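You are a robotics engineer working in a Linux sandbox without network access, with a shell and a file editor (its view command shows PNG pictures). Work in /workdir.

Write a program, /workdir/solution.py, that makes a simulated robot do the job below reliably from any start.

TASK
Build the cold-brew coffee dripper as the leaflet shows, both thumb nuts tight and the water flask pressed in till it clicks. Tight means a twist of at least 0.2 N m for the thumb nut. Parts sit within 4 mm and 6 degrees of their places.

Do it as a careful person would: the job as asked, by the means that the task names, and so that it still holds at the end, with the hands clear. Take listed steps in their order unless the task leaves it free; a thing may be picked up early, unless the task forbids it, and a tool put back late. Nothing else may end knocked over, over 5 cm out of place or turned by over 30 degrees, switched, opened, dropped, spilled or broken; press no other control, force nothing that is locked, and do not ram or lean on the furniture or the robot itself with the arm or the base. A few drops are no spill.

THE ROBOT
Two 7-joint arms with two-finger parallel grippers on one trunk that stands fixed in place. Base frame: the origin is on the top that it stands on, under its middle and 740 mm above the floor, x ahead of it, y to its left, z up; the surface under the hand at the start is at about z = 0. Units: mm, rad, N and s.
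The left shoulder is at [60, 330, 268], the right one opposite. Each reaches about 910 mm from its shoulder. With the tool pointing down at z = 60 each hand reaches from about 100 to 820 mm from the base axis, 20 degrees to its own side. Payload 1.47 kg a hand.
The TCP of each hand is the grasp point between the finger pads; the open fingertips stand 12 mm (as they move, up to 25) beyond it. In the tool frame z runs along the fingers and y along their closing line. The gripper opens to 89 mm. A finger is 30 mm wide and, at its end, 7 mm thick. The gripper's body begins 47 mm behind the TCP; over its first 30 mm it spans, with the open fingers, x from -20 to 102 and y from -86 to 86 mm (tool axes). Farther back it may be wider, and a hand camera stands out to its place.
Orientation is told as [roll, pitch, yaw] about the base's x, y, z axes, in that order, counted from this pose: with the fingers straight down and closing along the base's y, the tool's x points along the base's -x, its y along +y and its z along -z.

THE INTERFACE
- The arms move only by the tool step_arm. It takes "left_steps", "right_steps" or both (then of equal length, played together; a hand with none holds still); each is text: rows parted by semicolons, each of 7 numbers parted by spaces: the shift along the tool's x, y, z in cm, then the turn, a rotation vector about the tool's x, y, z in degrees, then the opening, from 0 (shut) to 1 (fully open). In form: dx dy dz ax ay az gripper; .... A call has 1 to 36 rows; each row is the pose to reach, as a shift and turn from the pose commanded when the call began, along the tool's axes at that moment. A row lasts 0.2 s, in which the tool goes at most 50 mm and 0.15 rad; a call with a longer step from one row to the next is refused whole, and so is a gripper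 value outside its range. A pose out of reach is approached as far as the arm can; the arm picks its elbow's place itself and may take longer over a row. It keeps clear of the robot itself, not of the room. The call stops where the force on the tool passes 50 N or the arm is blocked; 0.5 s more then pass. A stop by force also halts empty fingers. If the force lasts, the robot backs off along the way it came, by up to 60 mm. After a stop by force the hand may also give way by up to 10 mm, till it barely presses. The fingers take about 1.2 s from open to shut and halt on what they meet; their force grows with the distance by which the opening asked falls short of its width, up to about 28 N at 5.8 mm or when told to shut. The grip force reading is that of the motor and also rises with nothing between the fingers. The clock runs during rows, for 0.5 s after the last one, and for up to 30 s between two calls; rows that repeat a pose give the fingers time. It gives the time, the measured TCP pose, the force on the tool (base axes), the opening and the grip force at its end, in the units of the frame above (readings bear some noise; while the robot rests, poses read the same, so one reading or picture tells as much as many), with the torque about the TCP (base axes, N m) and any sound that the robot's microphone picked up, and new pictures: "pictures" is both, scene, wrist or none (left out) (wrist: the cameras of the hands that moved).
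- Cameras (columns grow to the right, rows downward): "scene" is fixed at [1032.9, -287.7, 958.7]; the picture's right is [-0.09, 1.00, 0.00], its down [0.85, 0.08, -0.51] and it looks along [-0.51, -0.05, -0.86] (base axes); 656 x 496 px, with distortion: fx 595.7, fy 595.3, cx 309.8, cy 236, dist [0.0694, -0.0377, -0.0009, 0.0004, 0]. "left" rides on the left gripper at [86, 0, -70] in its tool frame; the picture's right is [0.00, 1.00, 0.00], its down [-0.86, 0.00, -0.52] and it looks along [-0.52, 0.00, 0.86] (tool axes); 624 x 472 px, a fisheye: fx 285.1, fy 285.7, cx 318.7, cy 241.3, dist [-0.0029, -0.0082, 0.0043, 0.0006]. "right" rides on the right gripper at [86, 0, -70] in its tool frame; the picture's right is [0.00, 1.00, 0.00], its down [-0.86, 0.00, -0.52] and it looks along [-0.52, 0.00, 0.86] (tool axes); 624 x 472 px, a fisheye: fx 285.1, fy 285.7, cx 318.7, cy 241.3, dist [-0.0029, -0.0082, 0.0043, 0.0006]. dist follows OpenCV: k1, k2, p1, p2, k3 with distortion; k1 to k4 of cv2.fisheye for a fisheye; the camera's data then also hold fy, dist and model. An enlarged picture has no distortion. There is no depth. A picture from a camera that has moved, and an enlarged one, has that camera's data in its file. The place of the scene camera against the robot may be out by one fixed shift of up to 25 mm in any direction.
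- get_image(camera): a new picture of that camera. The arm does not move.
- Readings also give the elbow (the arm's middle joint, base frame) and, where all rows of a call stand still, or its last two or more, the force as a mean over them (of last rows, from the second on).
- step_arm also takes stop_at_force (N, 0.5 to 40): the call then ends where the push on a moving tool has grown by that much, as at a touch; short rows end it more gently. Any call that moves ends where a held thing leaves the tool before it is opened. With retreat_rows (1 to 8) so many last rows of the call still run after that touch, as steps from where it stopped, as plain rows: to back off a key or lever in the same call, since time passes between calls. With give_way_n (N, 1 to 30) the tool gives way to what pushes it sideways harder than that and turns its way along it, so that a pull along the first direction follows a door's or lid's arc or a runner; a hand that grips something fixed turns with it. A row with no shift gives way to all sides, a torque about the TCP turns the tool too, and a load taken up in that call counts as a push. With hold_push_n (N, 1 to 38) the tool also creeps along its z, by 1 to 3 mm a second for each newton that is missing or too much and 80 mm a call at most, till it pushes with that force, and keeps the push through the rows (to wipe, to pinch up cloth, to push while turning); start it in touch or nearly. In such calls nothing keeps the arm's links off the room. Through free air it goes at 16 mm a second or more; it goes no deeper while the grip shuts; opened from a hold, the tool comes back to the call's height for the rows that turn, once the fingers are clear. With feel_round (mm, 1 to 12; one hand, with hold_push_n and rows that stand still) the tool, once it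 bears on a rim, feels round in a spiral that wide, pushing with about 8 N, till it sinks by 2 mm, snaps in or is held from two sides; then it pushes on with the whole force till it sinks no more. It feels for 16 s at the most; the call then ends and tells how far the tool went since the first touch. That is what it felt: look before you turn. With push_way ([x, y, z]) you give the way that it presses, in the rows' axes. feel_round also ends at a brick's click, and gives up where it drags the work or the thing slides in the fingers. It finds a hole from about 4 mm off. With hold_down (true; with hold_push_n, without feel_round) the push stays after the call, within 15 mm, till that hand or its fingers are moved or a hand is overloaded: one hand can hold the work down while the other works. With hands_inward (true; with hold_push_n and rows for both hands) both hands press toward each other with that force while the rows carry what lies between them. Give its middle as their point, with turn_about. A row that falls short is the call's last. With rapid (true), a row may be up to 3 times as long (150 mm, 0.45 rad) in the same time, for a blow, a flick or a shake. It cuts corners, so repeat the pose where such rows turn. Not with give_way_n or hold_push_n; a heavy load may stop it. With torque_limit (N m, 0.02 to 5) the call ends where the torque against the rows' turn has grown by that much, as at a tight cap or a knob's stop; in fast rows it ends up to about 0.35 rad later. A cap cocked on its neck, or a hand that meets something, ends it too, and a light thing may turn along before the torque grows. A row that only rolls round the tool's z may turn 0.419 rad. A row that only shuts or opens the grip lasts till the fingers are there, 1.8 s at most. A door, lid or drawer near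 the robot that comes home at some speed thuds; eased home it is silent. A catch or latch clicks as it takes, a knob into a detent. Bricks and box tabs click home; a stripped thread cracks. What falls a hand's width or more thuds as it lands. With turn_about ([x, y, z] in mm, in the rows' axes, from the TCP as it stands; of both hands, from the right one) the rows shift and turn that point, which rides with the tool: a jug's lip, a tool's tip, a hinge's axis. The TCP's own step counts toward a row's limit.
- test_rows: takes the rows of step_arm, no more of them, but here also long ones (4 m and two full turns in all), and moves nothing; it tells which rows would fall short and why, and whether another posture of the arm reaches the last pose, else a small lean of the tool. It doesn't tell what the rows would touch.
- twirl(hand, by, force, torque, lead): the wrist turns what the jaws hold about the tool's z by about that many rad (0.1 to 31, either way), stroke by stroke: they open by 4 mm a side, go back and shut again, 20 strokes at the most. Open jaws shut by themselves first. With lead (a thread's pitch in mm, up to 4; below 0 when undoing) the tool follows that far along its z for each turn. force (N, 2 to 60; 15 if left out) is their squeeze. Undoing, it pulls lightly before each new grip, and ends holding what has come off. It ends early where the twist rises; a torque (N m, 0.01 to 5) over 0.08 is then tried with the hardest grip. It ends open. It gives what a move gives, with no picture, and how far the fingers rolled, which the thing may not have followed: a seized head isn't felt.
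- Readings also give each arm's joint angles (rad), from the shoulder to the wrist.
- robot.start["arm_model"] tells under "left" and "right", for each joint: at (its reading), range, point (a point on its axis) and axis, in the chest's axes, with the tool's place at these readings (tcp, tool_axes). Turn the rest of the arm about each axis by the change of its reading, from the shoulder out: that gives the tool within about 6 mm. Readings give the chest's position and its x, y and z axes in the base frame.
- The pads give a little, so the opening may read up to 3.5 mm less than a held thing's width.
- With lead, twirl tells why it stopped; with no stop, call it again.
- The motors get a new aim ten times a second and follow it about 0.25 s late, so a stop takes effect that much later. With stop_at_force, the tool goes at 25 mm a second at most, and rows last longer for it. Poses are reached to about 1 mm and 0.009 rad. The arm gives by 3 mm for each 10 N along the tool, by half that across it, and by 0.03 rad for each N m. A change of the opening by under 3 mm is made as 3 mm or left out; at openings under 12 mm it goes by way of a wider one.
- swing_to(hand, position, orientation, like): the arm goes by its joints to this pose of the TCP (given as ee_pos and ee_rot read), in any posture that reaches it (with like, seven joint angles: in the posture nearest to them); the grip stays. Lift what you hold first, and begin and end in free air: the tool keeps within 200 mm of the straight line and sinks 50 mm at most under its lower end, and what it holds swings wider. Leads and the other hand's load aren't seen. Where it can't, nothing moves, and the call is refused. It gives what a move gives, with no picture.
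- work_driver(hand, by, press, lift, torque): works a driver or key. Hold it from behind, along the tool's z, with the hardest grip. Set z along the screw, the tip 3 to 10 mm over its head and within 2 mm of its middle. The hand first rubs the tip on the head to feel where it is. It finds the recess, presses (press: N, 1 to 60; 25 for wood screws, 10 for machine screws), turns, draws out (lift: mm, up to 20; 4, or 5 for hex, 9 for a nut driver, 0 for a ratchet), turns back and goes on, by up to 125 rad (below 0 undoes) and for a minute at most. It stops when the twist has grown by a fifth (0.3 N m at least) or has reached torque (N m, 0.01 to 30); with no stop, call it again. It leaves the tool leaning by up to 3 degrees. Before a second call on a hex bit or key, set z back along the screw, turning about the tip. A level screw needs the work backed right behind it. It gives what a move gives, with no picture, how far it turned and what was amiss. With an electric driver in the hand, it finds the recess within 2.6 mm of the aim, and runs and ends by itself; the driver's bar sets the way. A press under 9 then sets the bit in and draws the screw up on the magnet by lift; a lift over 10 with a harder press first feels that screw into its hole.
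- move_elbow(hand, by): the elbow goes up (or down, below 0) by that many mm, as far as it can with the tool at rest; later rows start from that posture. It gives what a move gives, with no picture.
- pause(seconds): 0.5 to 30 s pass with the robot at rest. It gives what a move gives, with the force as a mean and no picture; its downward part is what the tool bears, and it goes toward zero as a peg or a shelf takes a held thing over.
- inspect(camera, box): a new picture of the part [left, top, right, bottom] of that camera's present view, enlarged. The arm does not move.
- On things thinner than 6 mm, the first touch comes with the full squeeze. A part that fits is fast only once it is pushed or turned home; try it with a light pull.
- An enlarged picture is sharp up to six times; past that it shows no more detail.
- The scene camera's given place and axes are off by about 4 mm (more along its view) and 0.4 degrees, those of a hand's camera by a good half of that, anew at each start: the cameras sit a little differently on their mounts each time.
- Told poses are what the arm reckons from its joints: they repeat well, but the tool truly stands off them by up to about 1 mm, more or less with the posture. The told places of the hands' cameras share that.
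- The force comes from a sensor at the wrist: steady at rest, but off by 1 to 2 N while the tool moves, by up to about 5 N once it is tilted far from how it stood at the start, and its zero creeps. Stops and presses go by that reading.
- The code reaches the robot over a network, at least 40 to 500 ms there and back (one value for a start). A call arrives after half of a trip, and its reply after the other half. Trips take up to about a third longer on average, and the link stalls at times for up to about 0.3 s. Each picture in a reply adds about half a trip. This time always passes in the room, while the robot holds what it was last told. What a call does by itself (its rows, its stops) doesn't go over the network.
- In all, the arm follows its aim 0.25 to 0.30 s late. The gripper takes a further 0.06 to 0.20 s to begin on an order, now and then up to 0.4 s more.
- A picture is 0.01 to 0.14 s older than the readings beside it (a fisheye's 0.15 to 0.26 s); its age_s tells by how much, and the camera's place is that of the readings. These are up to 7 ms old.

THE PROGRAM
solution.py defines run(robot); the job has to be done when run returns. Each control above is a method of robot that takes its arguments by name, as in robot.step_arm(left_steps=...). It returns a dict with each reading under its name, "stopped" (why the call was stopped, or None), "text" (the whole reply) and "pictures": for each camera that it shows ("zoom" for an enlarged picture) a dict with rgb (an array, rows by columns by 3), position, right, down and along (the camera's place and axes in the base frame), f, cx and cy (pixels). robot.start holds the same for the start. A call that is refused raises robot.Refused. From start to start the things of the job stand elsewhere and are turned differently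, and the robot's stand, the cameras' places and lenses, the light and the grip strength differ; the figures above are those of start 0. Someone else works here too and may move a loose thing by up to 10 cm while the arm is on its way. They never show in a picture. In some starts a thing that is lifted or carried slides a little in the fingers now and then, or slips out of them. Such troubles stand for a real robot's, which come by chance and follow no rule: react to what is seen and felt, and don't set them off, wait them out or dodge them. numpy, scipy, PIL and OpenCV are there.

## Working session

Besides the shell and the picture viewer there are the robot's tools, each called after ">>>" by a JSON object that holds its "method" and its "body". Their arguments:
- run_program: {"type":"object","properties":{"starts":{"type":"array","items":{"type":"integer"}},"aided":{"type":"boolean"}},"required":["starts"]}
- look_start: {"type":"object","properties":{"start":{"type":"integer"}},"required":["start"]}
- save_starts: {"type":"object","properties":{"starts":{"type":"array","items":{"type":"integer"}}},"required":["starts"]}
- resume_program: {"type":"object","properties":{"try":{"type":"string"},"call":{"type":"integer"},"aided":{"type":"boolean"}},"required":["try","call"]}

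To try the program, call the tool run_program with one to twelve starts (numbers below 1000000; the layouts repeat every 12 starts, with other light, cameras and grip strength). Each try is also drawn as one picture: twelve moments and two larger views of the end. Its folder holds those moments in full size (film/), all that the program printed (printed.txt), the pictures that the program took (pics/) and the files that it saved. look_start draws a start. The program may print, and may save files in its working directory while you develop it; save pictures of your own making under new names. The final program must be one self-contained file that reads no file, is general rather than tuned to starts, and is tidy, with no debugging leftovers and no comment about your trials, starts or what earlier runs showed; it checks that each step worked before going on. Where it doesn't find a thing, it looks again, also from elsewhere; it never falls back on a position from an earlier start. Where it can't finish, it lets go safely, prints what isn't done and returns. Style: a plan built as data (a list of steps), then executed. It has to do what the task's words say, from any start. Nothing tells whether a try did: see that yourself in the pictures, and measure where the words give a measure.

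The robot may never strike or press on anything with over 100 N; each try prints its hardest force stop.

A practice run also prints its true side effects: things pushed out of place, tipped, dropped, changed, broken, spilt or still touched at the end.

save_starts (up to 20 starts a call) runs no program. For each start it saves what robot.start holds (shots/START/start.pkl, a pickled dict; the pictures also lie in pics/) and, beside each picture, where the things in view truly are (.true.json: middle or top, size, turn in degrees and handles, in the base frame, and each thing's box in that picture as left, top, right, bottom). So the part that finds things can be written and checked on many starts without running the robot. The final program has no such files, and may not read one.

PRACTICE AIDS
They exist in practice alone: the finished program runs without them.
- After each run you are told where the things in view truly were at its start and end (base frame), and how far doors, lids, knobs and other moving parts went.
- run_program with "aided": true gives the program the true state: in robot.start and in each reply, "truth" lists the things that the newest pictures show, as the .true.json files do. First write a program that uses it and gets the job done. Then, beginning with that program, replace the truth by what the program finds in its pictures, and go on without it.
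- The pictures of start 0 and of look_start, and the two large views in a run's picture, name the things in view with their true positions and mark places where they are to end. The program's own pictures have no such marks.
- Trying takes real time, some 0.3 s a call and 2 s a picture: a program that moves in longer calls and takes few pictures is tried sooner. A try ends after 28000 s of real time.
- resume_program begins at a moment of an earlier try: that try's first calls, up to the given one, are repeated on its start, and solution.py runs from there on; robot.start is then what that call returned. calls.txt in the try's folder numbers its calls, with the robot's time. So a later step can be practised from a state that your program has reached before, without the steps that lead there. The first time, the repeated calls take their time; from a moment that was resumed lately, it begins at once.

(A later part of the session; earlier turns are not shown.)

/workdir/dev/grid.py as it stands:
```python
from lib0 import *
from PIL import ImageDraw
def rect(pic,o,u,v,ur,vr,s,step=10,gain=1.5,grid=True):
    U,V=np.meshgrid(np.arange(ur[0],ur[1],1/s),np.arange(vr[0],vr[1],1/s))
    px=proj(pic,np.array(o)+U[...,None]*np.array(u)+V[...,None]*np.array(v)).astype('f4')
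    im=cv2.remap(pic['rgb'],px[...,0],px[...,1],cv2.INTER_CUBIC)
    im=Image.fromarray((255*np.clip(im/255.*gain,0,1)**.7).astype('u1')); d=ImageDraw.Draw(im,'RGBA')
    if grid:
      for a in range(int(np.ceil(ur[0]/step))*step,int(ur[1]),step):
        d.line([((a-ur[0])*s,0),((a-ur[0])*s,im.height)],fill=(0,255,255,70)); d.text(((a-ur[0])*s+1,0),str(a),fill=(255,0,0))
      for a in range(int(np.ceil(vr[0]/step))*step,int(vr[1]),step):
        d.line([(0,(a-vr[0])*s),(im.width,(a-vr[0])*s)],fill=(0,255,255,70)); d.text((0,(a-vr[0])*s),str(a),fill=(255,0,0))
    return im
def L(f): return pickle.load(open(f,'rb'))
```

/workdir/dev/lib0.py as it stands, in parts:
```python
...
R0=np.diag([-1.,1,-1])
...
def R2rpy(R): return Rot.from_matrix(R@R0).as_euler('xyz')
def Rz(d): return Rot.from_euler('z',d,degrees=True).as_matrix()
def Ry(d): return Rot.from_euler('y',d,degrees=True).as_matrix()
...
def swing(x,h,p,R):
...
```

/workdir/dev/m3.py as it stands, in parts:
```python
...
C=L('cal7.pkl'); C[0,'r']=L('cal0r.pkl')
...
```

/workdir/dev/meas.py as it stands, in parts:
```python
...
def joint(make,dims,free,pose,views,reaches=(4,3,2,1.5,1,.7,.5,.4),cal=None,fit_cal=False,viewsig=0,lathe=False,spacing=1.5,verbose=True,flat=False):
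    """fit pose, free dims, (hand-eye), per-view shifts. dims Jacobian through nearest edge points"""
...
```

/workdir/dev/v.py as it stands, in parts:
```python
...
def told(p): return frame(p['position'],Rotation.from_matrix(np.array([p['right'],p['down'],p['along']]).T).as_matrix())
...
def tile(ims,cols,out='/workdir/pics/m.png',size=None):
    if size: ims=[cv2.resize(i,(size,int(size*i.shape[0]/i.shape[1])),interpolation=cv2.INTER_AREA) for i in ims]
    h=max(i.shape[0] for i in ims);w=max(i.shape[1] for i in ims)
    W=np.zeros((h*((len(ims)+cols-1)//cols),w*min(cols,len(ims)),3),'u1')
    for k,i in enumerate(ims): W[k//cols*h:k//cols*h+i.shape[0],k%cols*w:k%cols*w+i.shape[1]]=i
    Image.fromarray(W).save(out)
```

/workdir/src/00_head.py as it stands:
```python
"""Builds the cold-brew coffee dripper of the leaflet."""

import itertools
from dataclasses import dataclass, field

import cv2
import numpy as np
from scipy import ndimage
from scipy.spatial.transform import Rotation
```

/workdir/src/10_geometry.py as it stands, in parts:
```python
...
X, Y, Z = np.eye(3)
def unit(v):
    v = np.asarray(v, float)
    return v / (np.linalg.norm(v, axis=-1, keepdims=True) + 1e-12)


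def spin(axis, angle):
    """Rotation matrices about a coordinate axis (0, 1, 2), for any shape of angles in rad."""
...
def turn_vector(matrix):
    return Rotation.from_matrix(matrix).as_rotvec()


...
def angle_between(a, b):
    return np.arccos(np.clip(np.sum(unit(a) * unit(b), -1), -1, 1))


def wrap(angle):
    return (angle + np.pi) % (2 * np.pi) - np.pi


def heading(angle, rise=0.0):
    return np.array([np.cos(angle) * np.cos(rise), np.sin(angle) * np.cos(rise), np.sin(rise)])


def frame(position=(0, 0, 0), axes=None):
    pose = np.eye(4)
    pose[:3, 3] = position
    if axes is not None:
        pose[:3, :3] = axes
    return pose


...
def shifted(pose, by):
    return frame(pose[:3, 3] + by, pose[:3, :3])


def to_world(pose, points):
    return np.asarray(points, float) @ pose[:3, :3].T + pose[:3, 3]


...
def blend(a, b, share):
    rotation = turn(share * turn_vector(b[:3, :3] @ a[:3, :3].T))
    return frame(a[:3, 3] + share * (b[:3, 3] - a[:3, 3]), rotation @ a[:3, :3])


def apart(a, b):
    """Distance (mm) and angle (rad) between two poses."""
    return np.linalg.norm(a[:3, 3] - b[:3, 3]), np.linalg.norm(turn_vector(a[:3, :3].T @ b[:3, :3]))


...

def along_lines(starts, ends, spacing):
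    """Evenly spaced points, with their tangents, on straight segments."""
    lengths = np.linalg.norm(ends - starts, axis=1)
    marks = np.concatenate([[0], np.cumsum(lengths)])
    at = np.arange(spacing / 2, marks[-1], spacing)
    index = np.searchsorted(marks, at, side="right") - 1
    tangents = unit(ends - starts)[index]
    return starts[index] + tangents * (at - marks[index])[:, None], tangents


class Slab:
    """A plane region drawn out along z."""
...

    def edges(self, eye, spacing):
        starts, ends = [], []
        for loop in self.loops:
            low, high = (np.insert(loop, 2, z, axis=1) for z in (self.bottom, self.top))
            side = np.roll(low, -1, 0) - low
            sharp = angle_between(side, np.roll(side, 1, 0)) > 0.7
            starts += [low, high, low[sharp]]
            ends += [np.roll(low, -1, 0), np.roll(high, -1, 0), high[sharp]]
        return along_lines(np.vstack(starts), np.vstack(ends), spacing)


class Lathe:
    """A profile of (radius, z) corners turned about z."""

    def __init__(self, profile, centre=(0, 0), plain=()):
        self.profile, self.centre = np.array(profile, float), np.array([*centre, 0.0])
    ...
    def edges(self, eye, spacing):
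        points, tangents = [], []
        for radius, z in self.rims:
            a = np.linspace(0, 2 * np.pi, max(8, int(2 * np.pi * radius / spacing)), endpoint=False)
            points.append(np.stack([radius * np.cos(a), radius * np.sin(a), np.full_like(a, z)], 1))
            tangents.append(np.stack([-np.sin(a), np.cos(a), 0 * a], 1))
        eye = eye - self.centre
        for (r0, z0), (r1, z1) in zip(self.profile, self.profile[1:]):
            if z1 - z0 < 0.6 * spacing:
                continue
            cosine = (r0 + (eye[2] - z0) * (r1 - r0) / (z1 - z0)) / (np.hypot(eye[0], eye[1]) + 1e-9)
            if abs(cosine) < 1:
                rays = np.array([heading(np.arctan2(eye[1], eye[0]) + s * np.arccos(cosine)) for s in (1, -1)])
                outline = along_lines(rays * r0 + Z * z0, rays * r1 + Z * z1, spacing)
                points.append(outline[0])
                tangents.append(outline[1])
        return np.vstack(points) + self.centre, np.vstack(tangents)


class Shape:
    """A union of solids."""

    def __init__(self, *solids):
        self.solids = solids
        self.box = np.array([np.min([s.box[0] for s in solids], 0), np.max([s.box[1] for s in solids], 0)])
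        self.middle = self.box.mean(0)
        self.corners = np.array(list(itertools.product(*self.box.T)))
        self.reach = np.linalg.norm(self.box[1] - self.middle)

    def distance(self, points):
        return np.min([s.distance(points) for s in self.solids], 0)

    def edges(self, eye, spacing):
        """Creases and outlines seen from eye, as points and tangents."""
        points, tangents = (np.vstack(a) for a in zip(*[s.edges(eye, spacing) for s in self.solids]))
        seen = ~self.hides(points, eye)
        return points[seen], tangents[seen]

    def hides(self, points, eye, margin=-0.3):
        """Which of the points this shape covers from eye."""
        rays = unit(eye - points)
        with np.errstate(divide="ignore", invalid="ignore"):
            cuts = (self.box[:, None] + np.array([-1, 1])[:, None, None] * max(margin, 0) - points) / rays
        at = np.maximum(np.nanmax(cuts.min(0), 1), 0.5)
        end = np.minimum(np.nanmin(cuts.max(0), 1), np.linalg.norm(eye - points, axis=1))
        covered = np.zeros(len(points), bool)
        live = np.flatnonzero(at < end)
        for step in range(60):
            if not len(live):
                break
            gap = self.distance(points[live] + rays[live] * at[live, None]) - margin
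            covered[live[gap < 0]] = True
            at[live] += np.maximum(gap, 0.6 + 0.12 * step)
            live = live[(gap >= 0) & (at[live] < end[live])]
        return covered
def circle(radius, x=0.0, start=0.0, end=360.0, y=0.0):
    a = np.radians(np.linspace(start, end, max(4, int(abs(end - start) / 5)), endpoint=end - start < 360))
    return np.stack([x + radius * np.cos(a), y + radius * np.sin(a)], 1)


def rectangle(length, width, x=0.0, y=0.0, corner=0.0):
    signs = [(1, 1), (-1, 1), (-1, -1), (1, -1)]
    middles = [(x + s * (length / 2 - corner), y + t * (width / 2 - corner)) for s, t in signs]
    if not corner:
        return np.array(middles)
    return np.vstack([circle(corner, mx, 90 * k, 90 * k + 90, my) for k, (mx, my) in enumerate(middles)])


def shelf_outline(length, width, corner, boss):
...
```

View /workdir/pics/m.png

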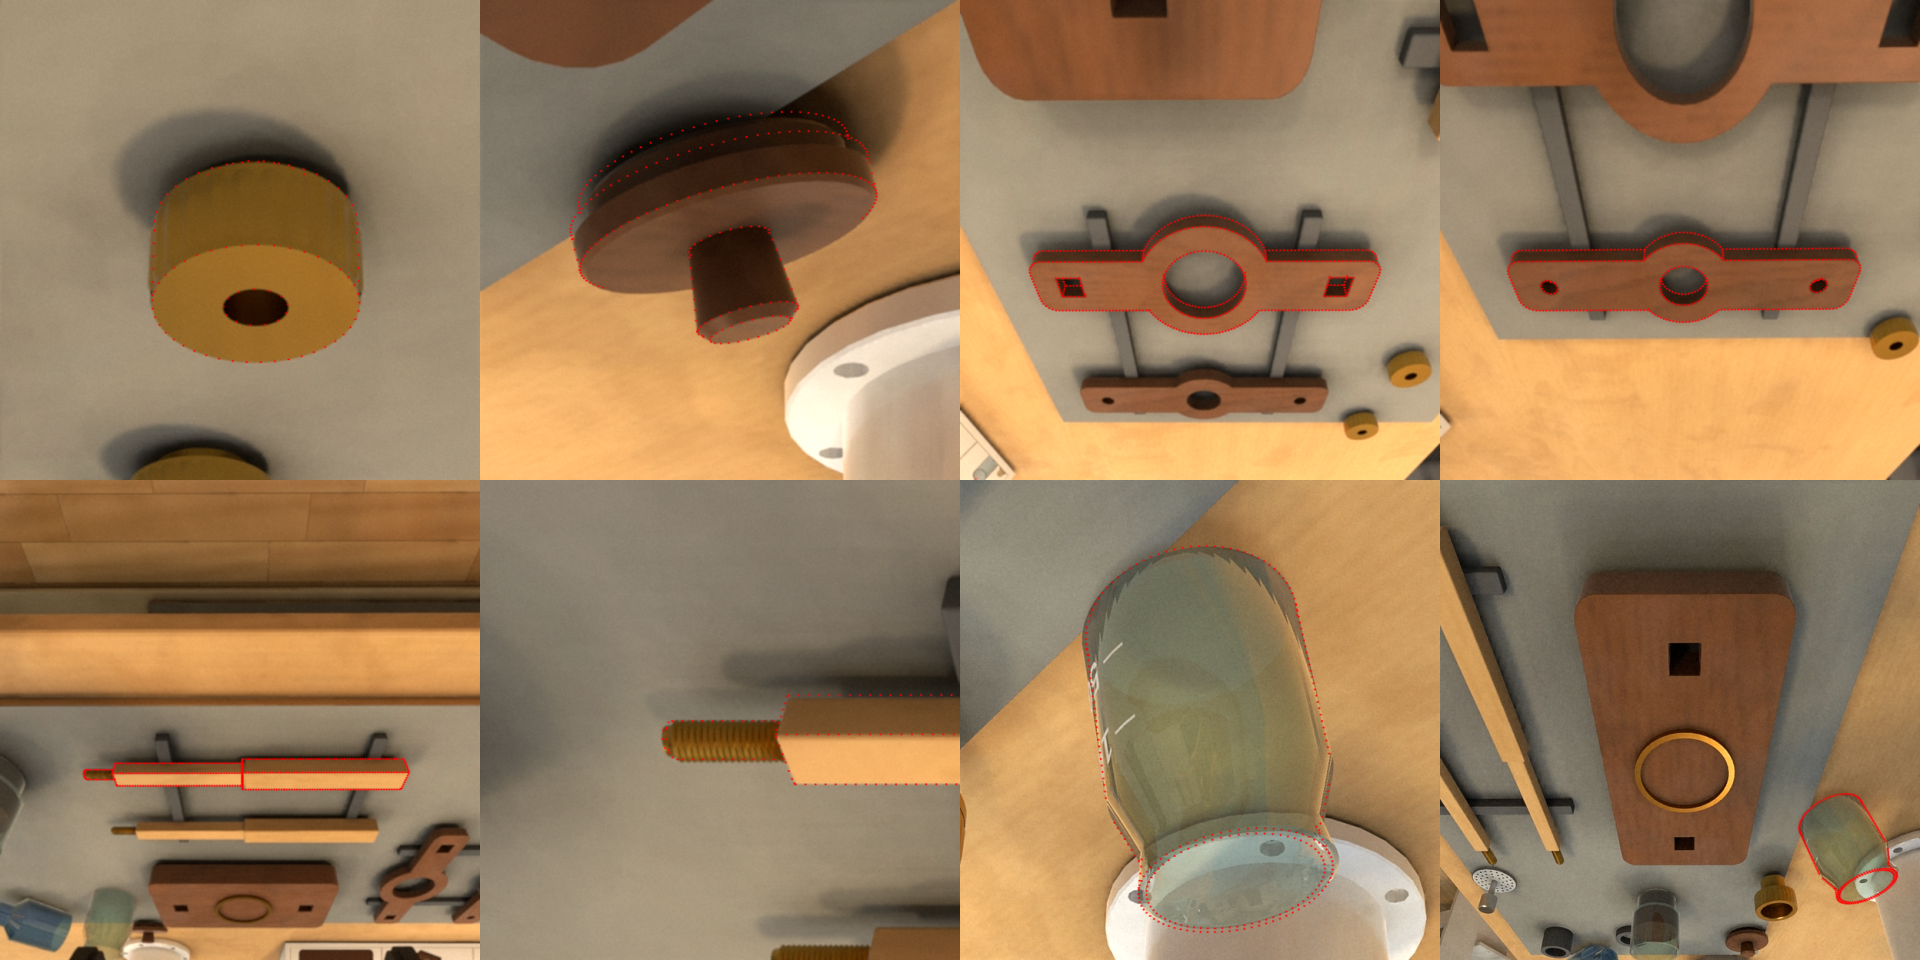

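```bash
cd /workdir/dev
cat > m5.py <<'E'
from m3 import *
from grid import rect
c=C[10,'r']; u=heading(np.radians(135)); v=np.cross(Z,u); o=np.array([396.9,-226.2,0])
def pic(f,cal):
    p=L(f); T=told(p)@cal; p=dict(p); p['position']=T[:3,3]; p['right'],p['down'],p['along']=T[:3,:3].T; return p
ims=[np.array(rect(pic('../runs/007_start10/post0.pkl',c),o+19*Z,u,-v,(-150,150),(-10,190),2.2,20,1.0)),
 np.array(rect(pic('../runs/007_start10/wide0.pkl',c),o+19*Z,u,-v,(-330,-100),(-170,50),2.2,20,1.0)),
 np.array(rect(pic('../runs/007_start10/narrow0.pkl',c),o+19*Z,u,-v,(-400,-180),(-170,50),2.2,20,1.0))]
d=L('../shots/0/start.pkl')
ims.append(np.array(rect(d['pictures']['scene'],o+11*Z,u,-v,(-560,560),(-400,330),.6,50,1.0)))
ims.append(np.array(rect(pic('../runs/005_start0/rings.pkl',np.eye(4)),o+39*Z,u,-v,(200,400),(-20,180),2.2,20,1.0)))
tile(ims,3)
E
python3 m5.py
```

```text
(no output)
```

View /workdir/pics/m.png

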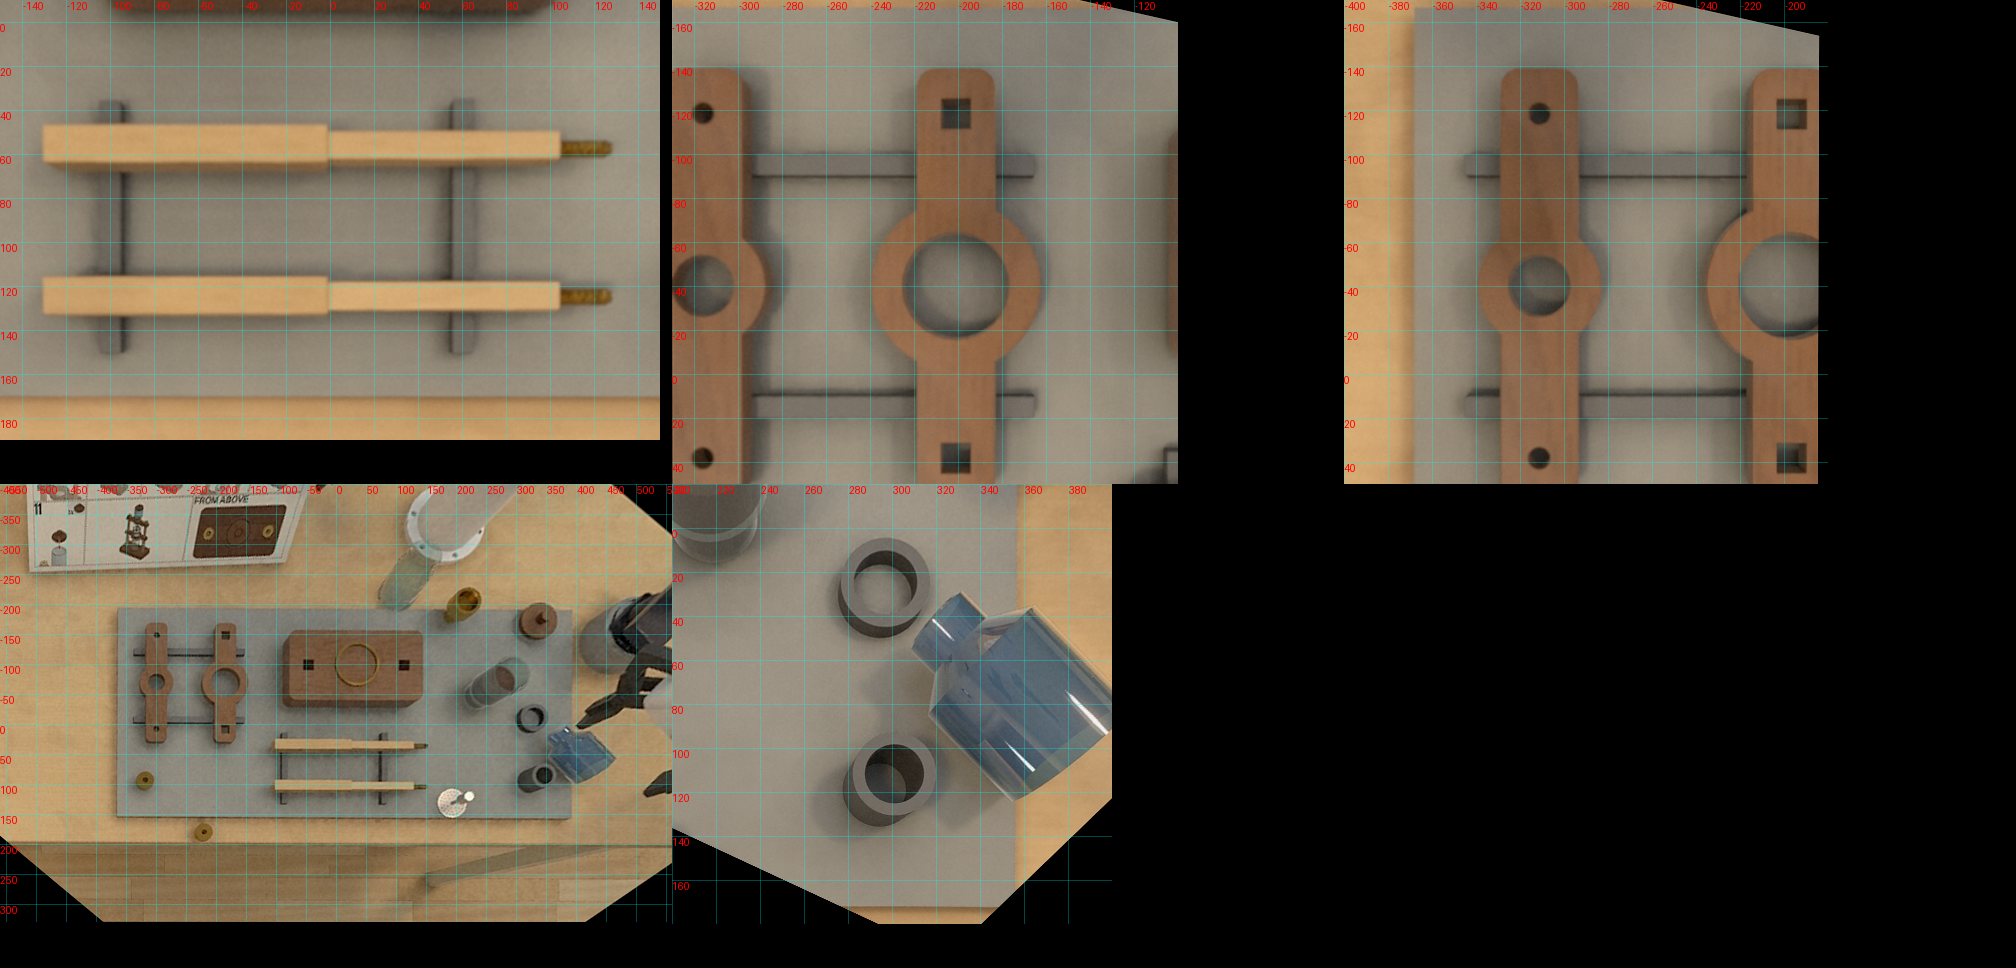

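```bash
cd /workdir; cat > src/20_parts.py <<'E'
# ---------------------------------------------------------------- the kit (mm; z is up in the finished dripper)


@dataclass(eq=False)
class Kind:
    name: str
    shape: Shape
    colour: str = ""
    folds: int = 0          # equal turns about z; 0 for a round part
    grip: tuple = ()        # lowest z, highest z and width of the stretch that the pads take


def turned(profile, plain=()):
    return Shape(Lathe(profile, plain=plain))


def block(length, width, x, y, bottom, top):
    return Slab([rectangle(length, width, x, y)], bottom, top)


def ring(inner, outer, bottom, top, centre=(0, 0)):
    return Lathe([(inner, bottom), (outer, bottom), (outer, top), (inner, top)], centre)


SPAN = 75.1
BOARD_TOP = 11.0
SOCKETS = [rectangle(16.8, 16.8, x) for x in (SPAN, -SPAN)]

PLINTH = Kind("plinth", Shape(Slab([rectangle(210, 110, corner=12.5), *SOCKETS], 2, 34), ring(30.15, 34, 34, 38.1)),
              "walnut", 2)
POST = Kind("post", Shape(block(16, 16, 0, 0, 0, 124), block(12, 12, 0, 0, 124, 222),
                          Lathe([(0, 222), (3.7, 222), (3.7, 245), (2.7, 246), (0, 246)], plain=(1, 2))),
            "beech", 4, (62, 122, 16))
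WIDE_SHELF = Kind("wide shelf", Shape(Slab([shelf_outline(190, 34, 8.5, 37), circle(23.3),
                                            rectangle(13, 13, SPAN), rectangle(13, 13, -SPAN)], 0.3, 10)),
                  "walnut", 2, (0, 10, 74))
NARROW_SHELF = Kind("narrow shelf", Shape(Slab([shelf_outline(190, 34, 8.5, 27), circle(13.4),
                                                circle(4.5, SPAN), circle(4.5, -SPAN)], 0.3, 10)),
                    "walnut", 2, (0, 10, 54))
CARAFE = Kind("carafe", turned([(0, 0), (27, 0), (29, 2), (29, 51), (22, 69), (24, 77), (24, 79), (22, 79),
                                (20, 69), (27, 51), (27, 4), (0, 4)], plain=(1, 3, 4, 5, 7, 8, 9, 10)),
              "green", 0, (3, 51, 58))
GLASS = Kind("grounds glass", turned([(0, 0), (21.3, 0), (22.5, 1.4), (22.5, 22), (27.5, 22), (27.5, 70), (25, 70),
                                      (25, 45.1), (0, 45.1)], plain=(1,)),
             "coffee", 0, (22, 70, 55))
SIEVE = Kind("sieve", turned([(0, 0), (23, 0), (23, 2.8), (3, 2.8), (3, 24), (8, 24), (8, 39), (7, 40), (0, 40)]),
             "steel", 0, (24, 39, 16))
NUT = Kind("thumb nut", turned([(4.25, 0), (9, 0), (9, 4), (13.6, 4), (13.6, 16), (4.25, 16)]),
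           "brass", 0, (4, 16, 27))
VALVE = Kind("valve", turned([(0, 0), (1.4, 0), (3, 9), (12.7, 9), (12.7, 28), (20.75, 28), (20.75, 46), (16.3, 46),
                              (15.4, 45), (15.4, 32), (0, 32)], plain=(2, 9)),
             "brass", 0, (28, 46, 41.5))
FLASK = Kind("flask", turned([(0, 0), (14.2, 0), (15, 0.8), (15, 16.7), (29, 27.8), (29, 85), (26.5, 85), (26.5, 30),
                              (0, 30)], plain=(1, 7)),
             "blue", 0, (28, 85, 58))
LID = Kind("lid", turned([(0, 0), (25.8, 0), (25.8, 7), (29, 7), (29, 12), (28, 13), (7.9, 13), (10, 28), (8, 30),
                          (0, 30)], plain=(1, 2, 5)),
           "walnut", 0, (15, 29, 20))

TALL_HOLDER, LOW_HOLDER = (300, -110), (300, -25)
BOARD = Kind("parts board", Shape(block(740, 340, 0, 0, 0, BOARD_TOP)), "grey", 1)
FIXTURES = Kind("rails and holders",
                Shape(block(10, 115, -100, -92.5, BOARD_TOP, 19), block(10, 115, 60, -92.5, BOARD_TOP, 21),
                      block(180, 10, -255, 95, BOARD_TOP, 19), block(180, 10, -255, -15, BOARD_TOP, 19),
                      ring(13.4, 19, BOARD_TOP, 39, TALL_HOLDER), ring(15.8, 22, BOARD_TOP, 23, LOW_HOLDER)),
                "", 1)
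LEAFLET = Kind("leaflet", Shape(Taper((0, -210, 210, -99, -93), (267, -210, 210, 37, 43)),
                                Taper((0, -210, 210, -97, 97), (6, -210, 210, -97, 97))), "paper", 1)


@dataclass(eq=False)
class Body:
    kind: Kind
    pose: np.ndarray
    fitted: bool = False    # true once it is part of the dripper

    @property
    def shape(self):
        return self.kind.shape

    @property
    def middle(self):
        return to_world(self.pose, self.shape.middle)

    @property
    def tilt(self):
        return angle_between(self.pose[:3, 2], Z)


E
python3 - <<'E'
p='/workdir/src/10_geometry.py'; s=open(p).read()
s=s.replace('''        return along_lines(np.vstack(starts), np.vstack(ends), spacing)

''','''        return along_lines(np.vstack(starts), np.vstack(ends), spacing)

    def skin(self, spacing):
        flat = np.vstack([along_lines(loop, np.roll(loop, -1, 0), spacing)[0] for loop in self.loops])
        return np.vstack([np.insert(flat, 2, z, axis=1) for z in spaced(self.bottom, self.top, spacing)])

''')
s=s.replace('''def along_lines(''','''def spaced(low, high, spacing):
    return np.linspace(low, high, int(np.ceil(np.max(np.abs(high - low)) / spacing)) + 1)


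def along_lines(''',1)
s=s.replace('''        return np.vstack(points) + self.centre, np.vstack(tangents)

''','''        return np.vstack(points) + self.centre, np.vstack(tangents)

    def skin(self, spacing):
        rows = np.vstack([self.rims, along_lines(self.profile[:-1], self.profile[1:], spacing)[0]])
        points = [r * heading(a) + z * Z for r, z in rows for a in spaced(0, 2 * np.pi, spacing / max(r, 1))[1:]]
        return np.array(points) + self.centre


class Taper:
    """A block between two level rectangles, each given as (z, least x, most x, least y, most y)."""

    def __init__(self, one, other):
        self.low, self.high = np.array(sorted([one, other]), float)
        both = np.array([self.low, self.high])
        self.box = np.array([both[:, [1, 3, 0]].min(0), both[:, [2, 4, 0]].max(0)])
        self.slant = 1 / np.hypot(1, (self.high - self.low)[1:] / (self.high - self.low)[0])

    def distance(self, p):
        share = np.clip((p[..., 2] - self.low[0]) / (self.high[0] - self.low[0]), 0, 1)[..., None]
        sides = (p[..., [0, 0, 1, 1]] - self.low[1:] - share * (self.high - self.low)[1:]) * self.slant
        gaps = np.stack([np.maximum(-sides[..., 0], sides[..., 1]), np.maximum(-sides[..., 2], sides[..., 3]),
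                         np.maximum(self.low[0] - p[..., 2], p[..., 2] - self.high[0])])
        return np.minimum(gaps.max(0), 0) + np.linalg.norm(np.maximum(gaps, 0), axis=0)

    def edges(self, eye, spacing):
        low, high = (np.array([[r[1], r[3], r[0]], [r[2], r[3], r[0]], [r[2], r[4], r[0]], [r[1], r[4], r[0]]])
                     for r in (self.low, self.high))
        return along_lines(np.vstack([low, high, low]),
                           np.vstack([np.roll(low, 1, 0), np.roll(high, 1, 0), high]), spacing)

    def skin(self, spacing):
        levels, points = spaced(self.low, self.high, spacing), []
        for k, (z, x0, x1, y0, y1) in enumerate(levels):
            points += [(x, y, z) for x in spaced(x0, x1, spacing) for y in spaced(y0, y1, spacing)
                       if k in (0, len(levels) - 1) or x in (x0, x1) or y in (y0, y1)]
        return np.array(points)

''')
s=s.replace('''    def edges(self, eye, spacing):
        """Creases''','''    @functools.cache
    def skin(self, spacing):
        return np.vstack([s.skin(spacing) for s in self.solids])

    def edges(self, eye, spacing):
        """Creases''')
open(p,'w').write(s)
p='/workdir/src/00_head.py'; s=open(p).read()
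open(p,'w').write(s.replace('import itertools','import functools\nimport heapq\nimport itertools'))
E
cat > src/40_arm.py <<'E'
# ---------------------------------------------------------------- the arms and hands as models

SIDES = ("right", "left")
SHOULDER = {"left": np.array([60.0, 330, 268]), "right": np.array([60.0, -330, 268])}
JOINT_SIGN = {"left": np.array([-1.0, 1, -1, 1, -1, 1, -1]), "right": np.ones(7)}
JOINT_LOW = np.array([-3.054, -2.024, -3.054, -0.052, -3.054, -1.658, -3.054])
JOINT_HIGH = np.array([3.054, 2.059, 3.054, 3.159, 3.054, 3.106, 3.054])
UPPER_ARM, FOREARM, WRIST = np.array([52.5, 0, 293]), np.array([-77.5, 0, 342.5]), np.array([-76, 0, 246.9])
POINTING_DOWN = np.diag([-1.0, 1, -1])
FULL_GAP = 88.9
PAD_LENGTH, PAD_HALF_WIDTH = 42.0, 15.0


def links(side, joints):
    """Axes of the seven links, and the places of the elbow, the wrist and the TCP."""
    joints = np.asarray(joints) * JOINT_SIGN[side]
    axes = [spin(2, joints[..., 0])]
    for k in range(1, 7):
        axes.append(axes[-1] @ spin(2 - k % 2, joints[..., k]))
    elbow = SHOULDER[side] + axes[2] @ UPPER_ARM
    wrist = elbow + axes[3] @ FOREARM
    return axes, elbow, wrist, wrist + axes[5] @ WRIST


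def tool_pose(side, joints):
    axes, _, _, tcp = links(side, joints)
    pose = np.zeros(tcp.shape[:-1] + (4, 4))
    pose[..., :3, :3], pose[..., :3, 3], pose[..., 3, 3] = axes[6] * [-1, -1, 1], tcp, 1
    return pose


def joint_room(joints):
    return np.minimum(joints - JOINT_LOW, JOINT_HIGH - joints)


def postures(side, pose):
    """Joint angles that reach a tool pose, in closed form for each angle of the last joint."""
    q7 = np.linspace(-2.9, 2.9, 146)
    wrist_axes = pose[:3, :3] @ spin(2, -q7 - np.pi)
    line = pose[:3, 3] - wrist_axes @ WRIST - SHOULDER[side]
    reach = np.linalg.norm(line, axis=1)
    upper, fore = np.linalg.norm(UPPER_ARM), np.linalg.norm(FOREARM)
    found = []
    with np.errstate(invalid="ignore"):
        q4 = (np.arccos((reach ** 2 - upper ** 2 - fore ** 2) / (2 * upper * fore))
              + angle_between(UPPER_ARM, FOREARM))
        in_forearm = unit(spin(1, -q4) @ UPPER_ARM + FOREARM)
        in_wrist = np.einsum("nji,nj->ni", wrist_axes, unit(line))
        for bend in (1, -1):
            q6 = wrap(bend * np.arccos(in_forearm[:, 2] / np.hypot(in_wrist[:, 0], in_wrist[:, 2]))
                      - np.arctan2(in_wrist[:, 0], in_wrist[:, 2]))
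            unbent = np.einsum("nij,nj->ni", spin(1, q6), in_wrist)
            q5 = wrap(np.arctan2(0, in_forearm[:, 0]) - np.arctan2(unbent[:, 1], unbent[:, 0]))
            m = wrist_axes @ spin(1, -q6) @ spin(2, -q5) @ spin(1, -q4)
            for s in (1, -1):
                found.append(np.stack([np.arctan2(s * m[:, 1, 2], s * m[:, 0, 2]), s * np.arccos(m[:, 2, 2]),
                                       np.arctan2(s * m[:, 2, 1], -s * m[:, 2, 0]), q4, q5, q6, q7], 1))
    found = np.concatenate(found) * JOINT_SIGN[side]
    return found[np.all(joint_room(found) > 0.1, 1)]


def strain(side, joints):
    """How awkward a posture is: a low elbow, twisted links, joints near their ends, a straight elbow or wrist."""
    elbow = links(side, joints)[1]
    return ((np.maximum(0, 520 - elbow[..., 2]) / 110) ** 2 + 0.25 * joints[..., 2] ** 2
            + 0.2 * np.abs(joints[..., 4]) + 8 * np.sum(np.maximum(0, 0.45 - joint_room(joints)) ** 2, -1)
            + 8 * np.maximum(0, 0.85 - joints[..., 3]) ** 2 + 5 * np.maximum(0, 0.4 - np.abs(joints[..., 5])) ** 2)


def follow(side, joints, poses):
    """The joint angles with which an arm follows tool poses, or None where it can't."""
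    path = []
    for pose in poses:
        before = joints
        for _ in range(8):
            axes, elbow, wrist, tcp = links(side, joints)
            miss = np.concatenate([(pose[:3, 3] - tcp) / 300, turn_vector(pose[:3, :3] @ (axes[6] * [-1, -1, 1]).T)])
            if np.linalg.norm(miss) < 1e-3:
                break
            hinges = np.array([axes[k][:, 2 - k % 2] for k in range(7)]) * JOINT_SIGN[side][:, None]
            levers = tcp - np.array([SHOULDER[side]] * 3 + [elbow, wrist, wrist, tcp])
            jacobian = np.hstack([np.cross(hinges, levers) / 300, hinges])
            joints = joints + jacobian @ np.linalg.solve(jacobian.T @ jacobian + 1e-4 * np.eye(6), miss)
        else:
            return None
        if joint_room(joints).min() < 0.05 or np.abs(joints - before).max() > 0.5:
            return None
        path.append(joints)
    return np.array(path)


def straight(start, end, spacing=15.0):
    """Tool poses along the straight way from start to end, without the first."""
    distance, angle = apart(start, end)
    count = max(1, int(np.ceil(max(distance / spacing, angle / 0.12))))
    return [blend(start, end, (k + 1) / count) for k in range(count)]


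def arm_balls(side, joints):
    """Middles of balls that fill an arm, from the shoulder to the flange; their radii are BALL_RADII."""
    axes, elbow, wrist, tcp = links(side, joints)
    shoulder = SHOULDER[side]
    balls = [shoulder + axes[1] @ np.array(p, float) for p in ((0, 80, 0), (0, 80, 55), (0, 80, 110), (0, 20, 130))]
    balls += [shoulder + axes[2] @ np.array(p, float) for p in ((0, 0, 190), (25, 0, 245), (52, 0, 293))]
    balls += [elbow + axes[3] @ np.array([-77.5 * min(1, z / 80), 0, z]) for z in np.linspace(45, 342.5, 7)]
    balls += [(wrist + tcp) / 2 - axes[6][..., 2] * 115] + [tcp - axes[6][..., 2] * z for z in (245, 205, 170)]
    return np.stack(balls, -2)


BALL_RADII = np.array([47.0] * 4 + [45] * 3 + [44] * 7 + [42] * 4)
BALL_BULGES = np.array([10.0] * 4 + [30, 55, 60] + [60, 55, 35, 30, 40, 50, 50] + [15, 8, 5, 8])
FOREARM_BALLS, WRIST_BALLS = 7, 12


def fingertip(gap):
    """How far the fingertips stand beyond the TCP; they swing on links of 55 mm."""
    return np.sqrt(55 ** 2 - ((gap - 18) / 2) ** 2) - 30


class Hand:
    """The gripper at one opening, in the tool frame."""

    def __init__(self, gap):
        half, tip = gap / 2, fingertip(gap)
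        knee_y = np.interp(gap, [0, 27, 58, 89], [52, 64, 74, 86])
        knee_z = np.interp(gap, [0, 27, 58, 89], [-38, -45, -53, -62])
        root = tip - PAD_LENGTH

        def pair(*pieces):
            return [Taper(*[(z, -x, x, *sorted((s * y0, s * y1))) for z, x, y0, y1 in piece])
                    for piece in pieces for s in (1, -1)]

        fingers = pair([(tip, 15, half, half + 7), (tip - 11, 15, half, half + 7)],
                       [(tip - 11, 15.5, half, half + 13), (root, 15.5, half, half + 13)])
        linkage = pair([(root, 14, half + 3, half + 16), (-72, 14, 14, 26)],
                       [(root + 3, 9, half + 8, half + 18), (knee_z, 9, knee_y - 24, knee_y)],
                       [(knee_z, 7, knee_y - 24, knee_y + 2), (-88, 7, 40, max(52, knee_y - 18))])
        housing = Taper((-46, -23, 23, -52, 52), (-150, -38, 38, -46, 46))
        extras = [Taper((-78, -58, -25, -18, 18), (-117, -58, -25, -18, 18)),
                  Taper((-62, 75, 104, -18, 18), (-100, 80, 112, -18, 18)),
                  Taper((-85, 72, 90, -8, 8), (-125, 30, 48, -8, 8))]
        self.shape = Shape(*fingers, *linkage, housing)
        self.fine = Shape(*fingers).skin(5.2)
        self.coarse = Shape(*linkage, housing, *extras).skin(13)
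        self.points = np.vstack([self.fine, self.coarse])
        self.radii = np.concatenate([np.zeros(len(self.fine)), np.full(len(self.coarse), 4.0)])


@functools.cache
def hand_at(gap):
    return Hand(gap)


def hand(gap):
    return hand_at(round(min(max(gap, 0), FULL_GAP)))


E
cd dev; python3 -c "
from v import *
h=hand(30); print(len(h.fine),len(h.coarse))
d=L('../shots/0/start.pkl')
for s in SIDES:
    q=np.array(d[s+'_joint angles']); P=tool_pose(s,q); Q=postures(s,P); print(P[:3,3],len(Q),np.abs(tool_pose(s,Q)-P).max(),Q[strain(s,Q).argmin()], follow(s,q,straight(P,shifted(P,[0,0,-100])))[-1]); print(arm_balls(s,q).shape)
"; cd ..;  cat dev/lib0.py > solution.py; cat >> solution.py <<'E'
def run(robot):
    x=X(robot)
    swing(x,'right',[400,-230,200],Rz(90)@Ry(-40)@R0)
    R=x.R['right']; p0=np.array([400,-230,200.])
    def rows(ds,**kw):
        o=robot.step_arm(right_steps=';'.join(' '.join('%.4f'%v for v in [*(R.T@np.array(d)/10),0,0,0,1]) for d in ds),**kw)
        print(np.round(ds[-1],1),'->',(o['right_ee_pos']-p0).round(1),np.round((np.array(o['right_ee_rot'])-R2rpy(R))*1000),o['right_contact_force'],o['time'])
        return o
    rows([[0,0,0]])
    for d in ([.2,0,0],[.2,0,0],[.2,0,0],[-.2,0,0],[-.2,0,0],[-.2,0,0],[0,.3,0],[0,.3,0],[0,-.3,0],[0,-.3,0],[0,0,0],[0,0,-10],[0,0,-1],[0,0,-10],[0,0,10],[0,0,1]): rows([d])
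    o=rows([[0,0,-k] for k in range(1,21)],stop_at_force=4)
    print(o['right_joint angles']); o=rows([[20*k,10*k,10*k] for k in range(1,8)]); print(o['right_joint angles'])
    print(robot.test_rows(right_steps='0 0 5 0 0 0 1; 0 0 60 0 0 0 1')['text'])
E
```

```text
440 682
[ 404.787 -496.586  284.804] 153 2.7853275241795927e-12 [-0.715 -0.332  0.231  2.203  0.078  1.263  2.62 ] [-1.083 -0.29   0.605  2.417  0.197  0.974  2.53 ]
(18, 3)
[462.05  -18.436 364.657] 86 1.7621459846850485e-12 [ 0.661  0.208  0.064  1.391 -0.014  1.544 -2.42 ] [ 0.501  0.194  0.237  1.702 -0.048  1.253 -2.395]
(18, 3)
```

>>> {"method": "run_program", "body": {"starts": [0]}}

```text
start 0: the program ran to its end; ended at 24 s after 21 calls; force stops 0; side effects: none; picture: runs/008_start0/film.png
truly, at the start (base frame, mm): stepped post middle [438.0, -184.0, 27.0], turned 51.0 degrees; stepped post middle [484.0, -138.0, 27.0], turned 51.0 degrees; small carafe middle [196.0, -309.0, 44.0], turned 161.0 degrees; wide shelf middle [509.0, -396.0, 24.0], turned -135.0 degrees; grounds glass middle [225.0, -95.0, 46.0], turned 175.0 degrees; drip sieve middle [378.0, 0.0, 31.0], turned -56.0 degrees; narrow shelf middle [587.0, -474.0, 24.0], turned -135.0 degrees; drip valve middle [170.0, -218.0, 34.0], turned -98.0 degrees; flask lid middle [77.0, -112.0, 26.0], turned 15.0 degrees; thumb nut middle [709.0, -375.0, 19.0], turned -100.0 degrees; thumb nut middle [697.0, -249.0, 8.0], turned 62.0 degrees; water flask middle [200.0, 70.0, 40.0], turned -165.0 degrees; dripper leaflet middle [377.0, -683.0, 133.0], turned 137.0 degrees; dripper plinth middle [354.0, -269.0, 30.0], turned 135.0 degrees; dripper parts board middle [396.0, -226.0, 20.0], turned 135.0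 degrees
truly, at the end (base frame, mm): stepped post middle [438.0, -184.0, 27.0], turned 51.0 degrees; stepped post middle [484.0, -138.0, 27.0], turned 51.0 degrees; small carafe middle [196.0, -309.0, 44.0], turned 161.0 degrees; wide shelf middle [509.0, -396.0, 24.0], turned -135.0 degrees; grounds glass middle [225.0, -95.0, 46.0], turned 175.0 degrees; drip sieve middle [378.0, 0.0, 31.0], turned -56.0 degrees; narrow shelf middle [587.0, -474.0, 24.0], turned -135.0 degrees; drip valve middle [170.0, -218.0, 34.0], turned -98.0 degrees; flask lid middle [77.0, -112.0, 26.0], turned 15.0 degrees; thumb nut middle [709.0, -375.0, 19.0], turned -100.0 degrees; thumb nut middle [697.0, -249.0, 8.0], turned 62.0 degrees; water flask middle [200.0, 70.0, 40.0], turned -165.0 degrees; dripper parts board middle [396.0, -226.0, 20.0], turned 135.0 degrees; dripper plinth middle [354.0, -269.0, 30.0], turned 135.0 degrees
swing right [ 400 -230  200] [ 0.   -0.32 -0.1   2.55  0.75  1.12  1.06] [-0.   -0.32 -0.1   2.56  0.75  1.12  1.06] None [-0.3  0.1  0.2] 2.5
[0 0 0] -> [-0.1 -0.2  0.2] [-0.  0.  0.] [-0.1, 0.2, 0.1] 3.3
[0.2 0.  0. ] -> [-0.1 -0.2  0.3] [-0.  0.  0.] [0.0, 0.1, 0.1] 4.2
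[0.2 0.  0. ] -> [-0.1 -0.2  0.2] [-0.  0.  0.] [0.0, 0.2, 0.1] 5.1
[0.2 0.  0. ] -> [-0.1 -0.2  0.3] [-0.  0.  0.] [-0.1, 0.1, 0.1] 5.9
[-0.2  0.   0. ] -> [-0.1 -0.2  0.2] [-0.  0.  0.] [-0.1, 0.0, 0.1] 6.8
[-0.2  0.   0. ] -> [-0.1 -0.2  0.2] [-0.  0.  0.] [0.0, 0.1, 0.0] 7.7
[-0.2  0.   0. ] -> [-0.1 -0.2  0.3] [-0.  0.  0.] [-0.1, 0.0, 0.1] 8.5
[0.  0.3 0. ] -> [-0.1 -0.2  0.2] [-0.  0.  0.] [-0.1, 0.1, 0.2] 9.4
[0.  0.3 0. ] -> [-0.2  0.9  0.5] [-0.  0.  0.] [0.0, 0.0, 0.1] 10.2
[ 0.  -0.3  0. ] -> [-0.1  0.8  0.5] [-0.  0.  0.] [-0.1, 0.0, 0.2] 11.1
[ 0.  -0.3  0. ] -> [ 0.2 -0.4  0.2] [-0.  0.  0.] [-0.1, 0.1, 0.1] 12.0
[0 0 0] -> [ 0.1 -0.3  0.2] [-0.  0.  0.] [-0.1, 0.2, 0.1] 12.8
[  0   0 -10] -> [ -0.6  -0.1 -10.3] [-0.  0. -2.] [0.0, 0.2, 0.0] 13.7
[ 0  0 -1] -> [  0.4   0.1 -11.5] [-0.  0.  0.] [0.0, 0.3, 0.2] 14.6
[  0   0 -10] -> [ -0.1  -0.3 -20.9] [-0.  0.  0.] [0.1, 0.2, 0.1] 15.5
[ 0  0 10] -> [  0.1   0.2 -11.1] [-2.  0. -2.] [-0.1, 0.2, 0.0] 16.3
[0 0 1] -> [  0.1   0.2 -10.1] [-0.  0. -2.] [-0.1, -0.1, 0.1] 17.2
[  0   0 -20] -> [ -0.3   0.3 -30.4] [-0.  0. -2.] [0.1, 0.1, 0.1] 21.9
[0.007, -0.262, -0.094, 2.588, 0.799, 1.051, 0.991]
[140  70  70] -> [140.1  70.4  40.2] [2. 2. 0.] [0.4, 0.7, 0.3] 23.9
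[0.084, 0.082, -0.01, 2.033, 0.792, 1.119, 1.251]
every row is in reach
```

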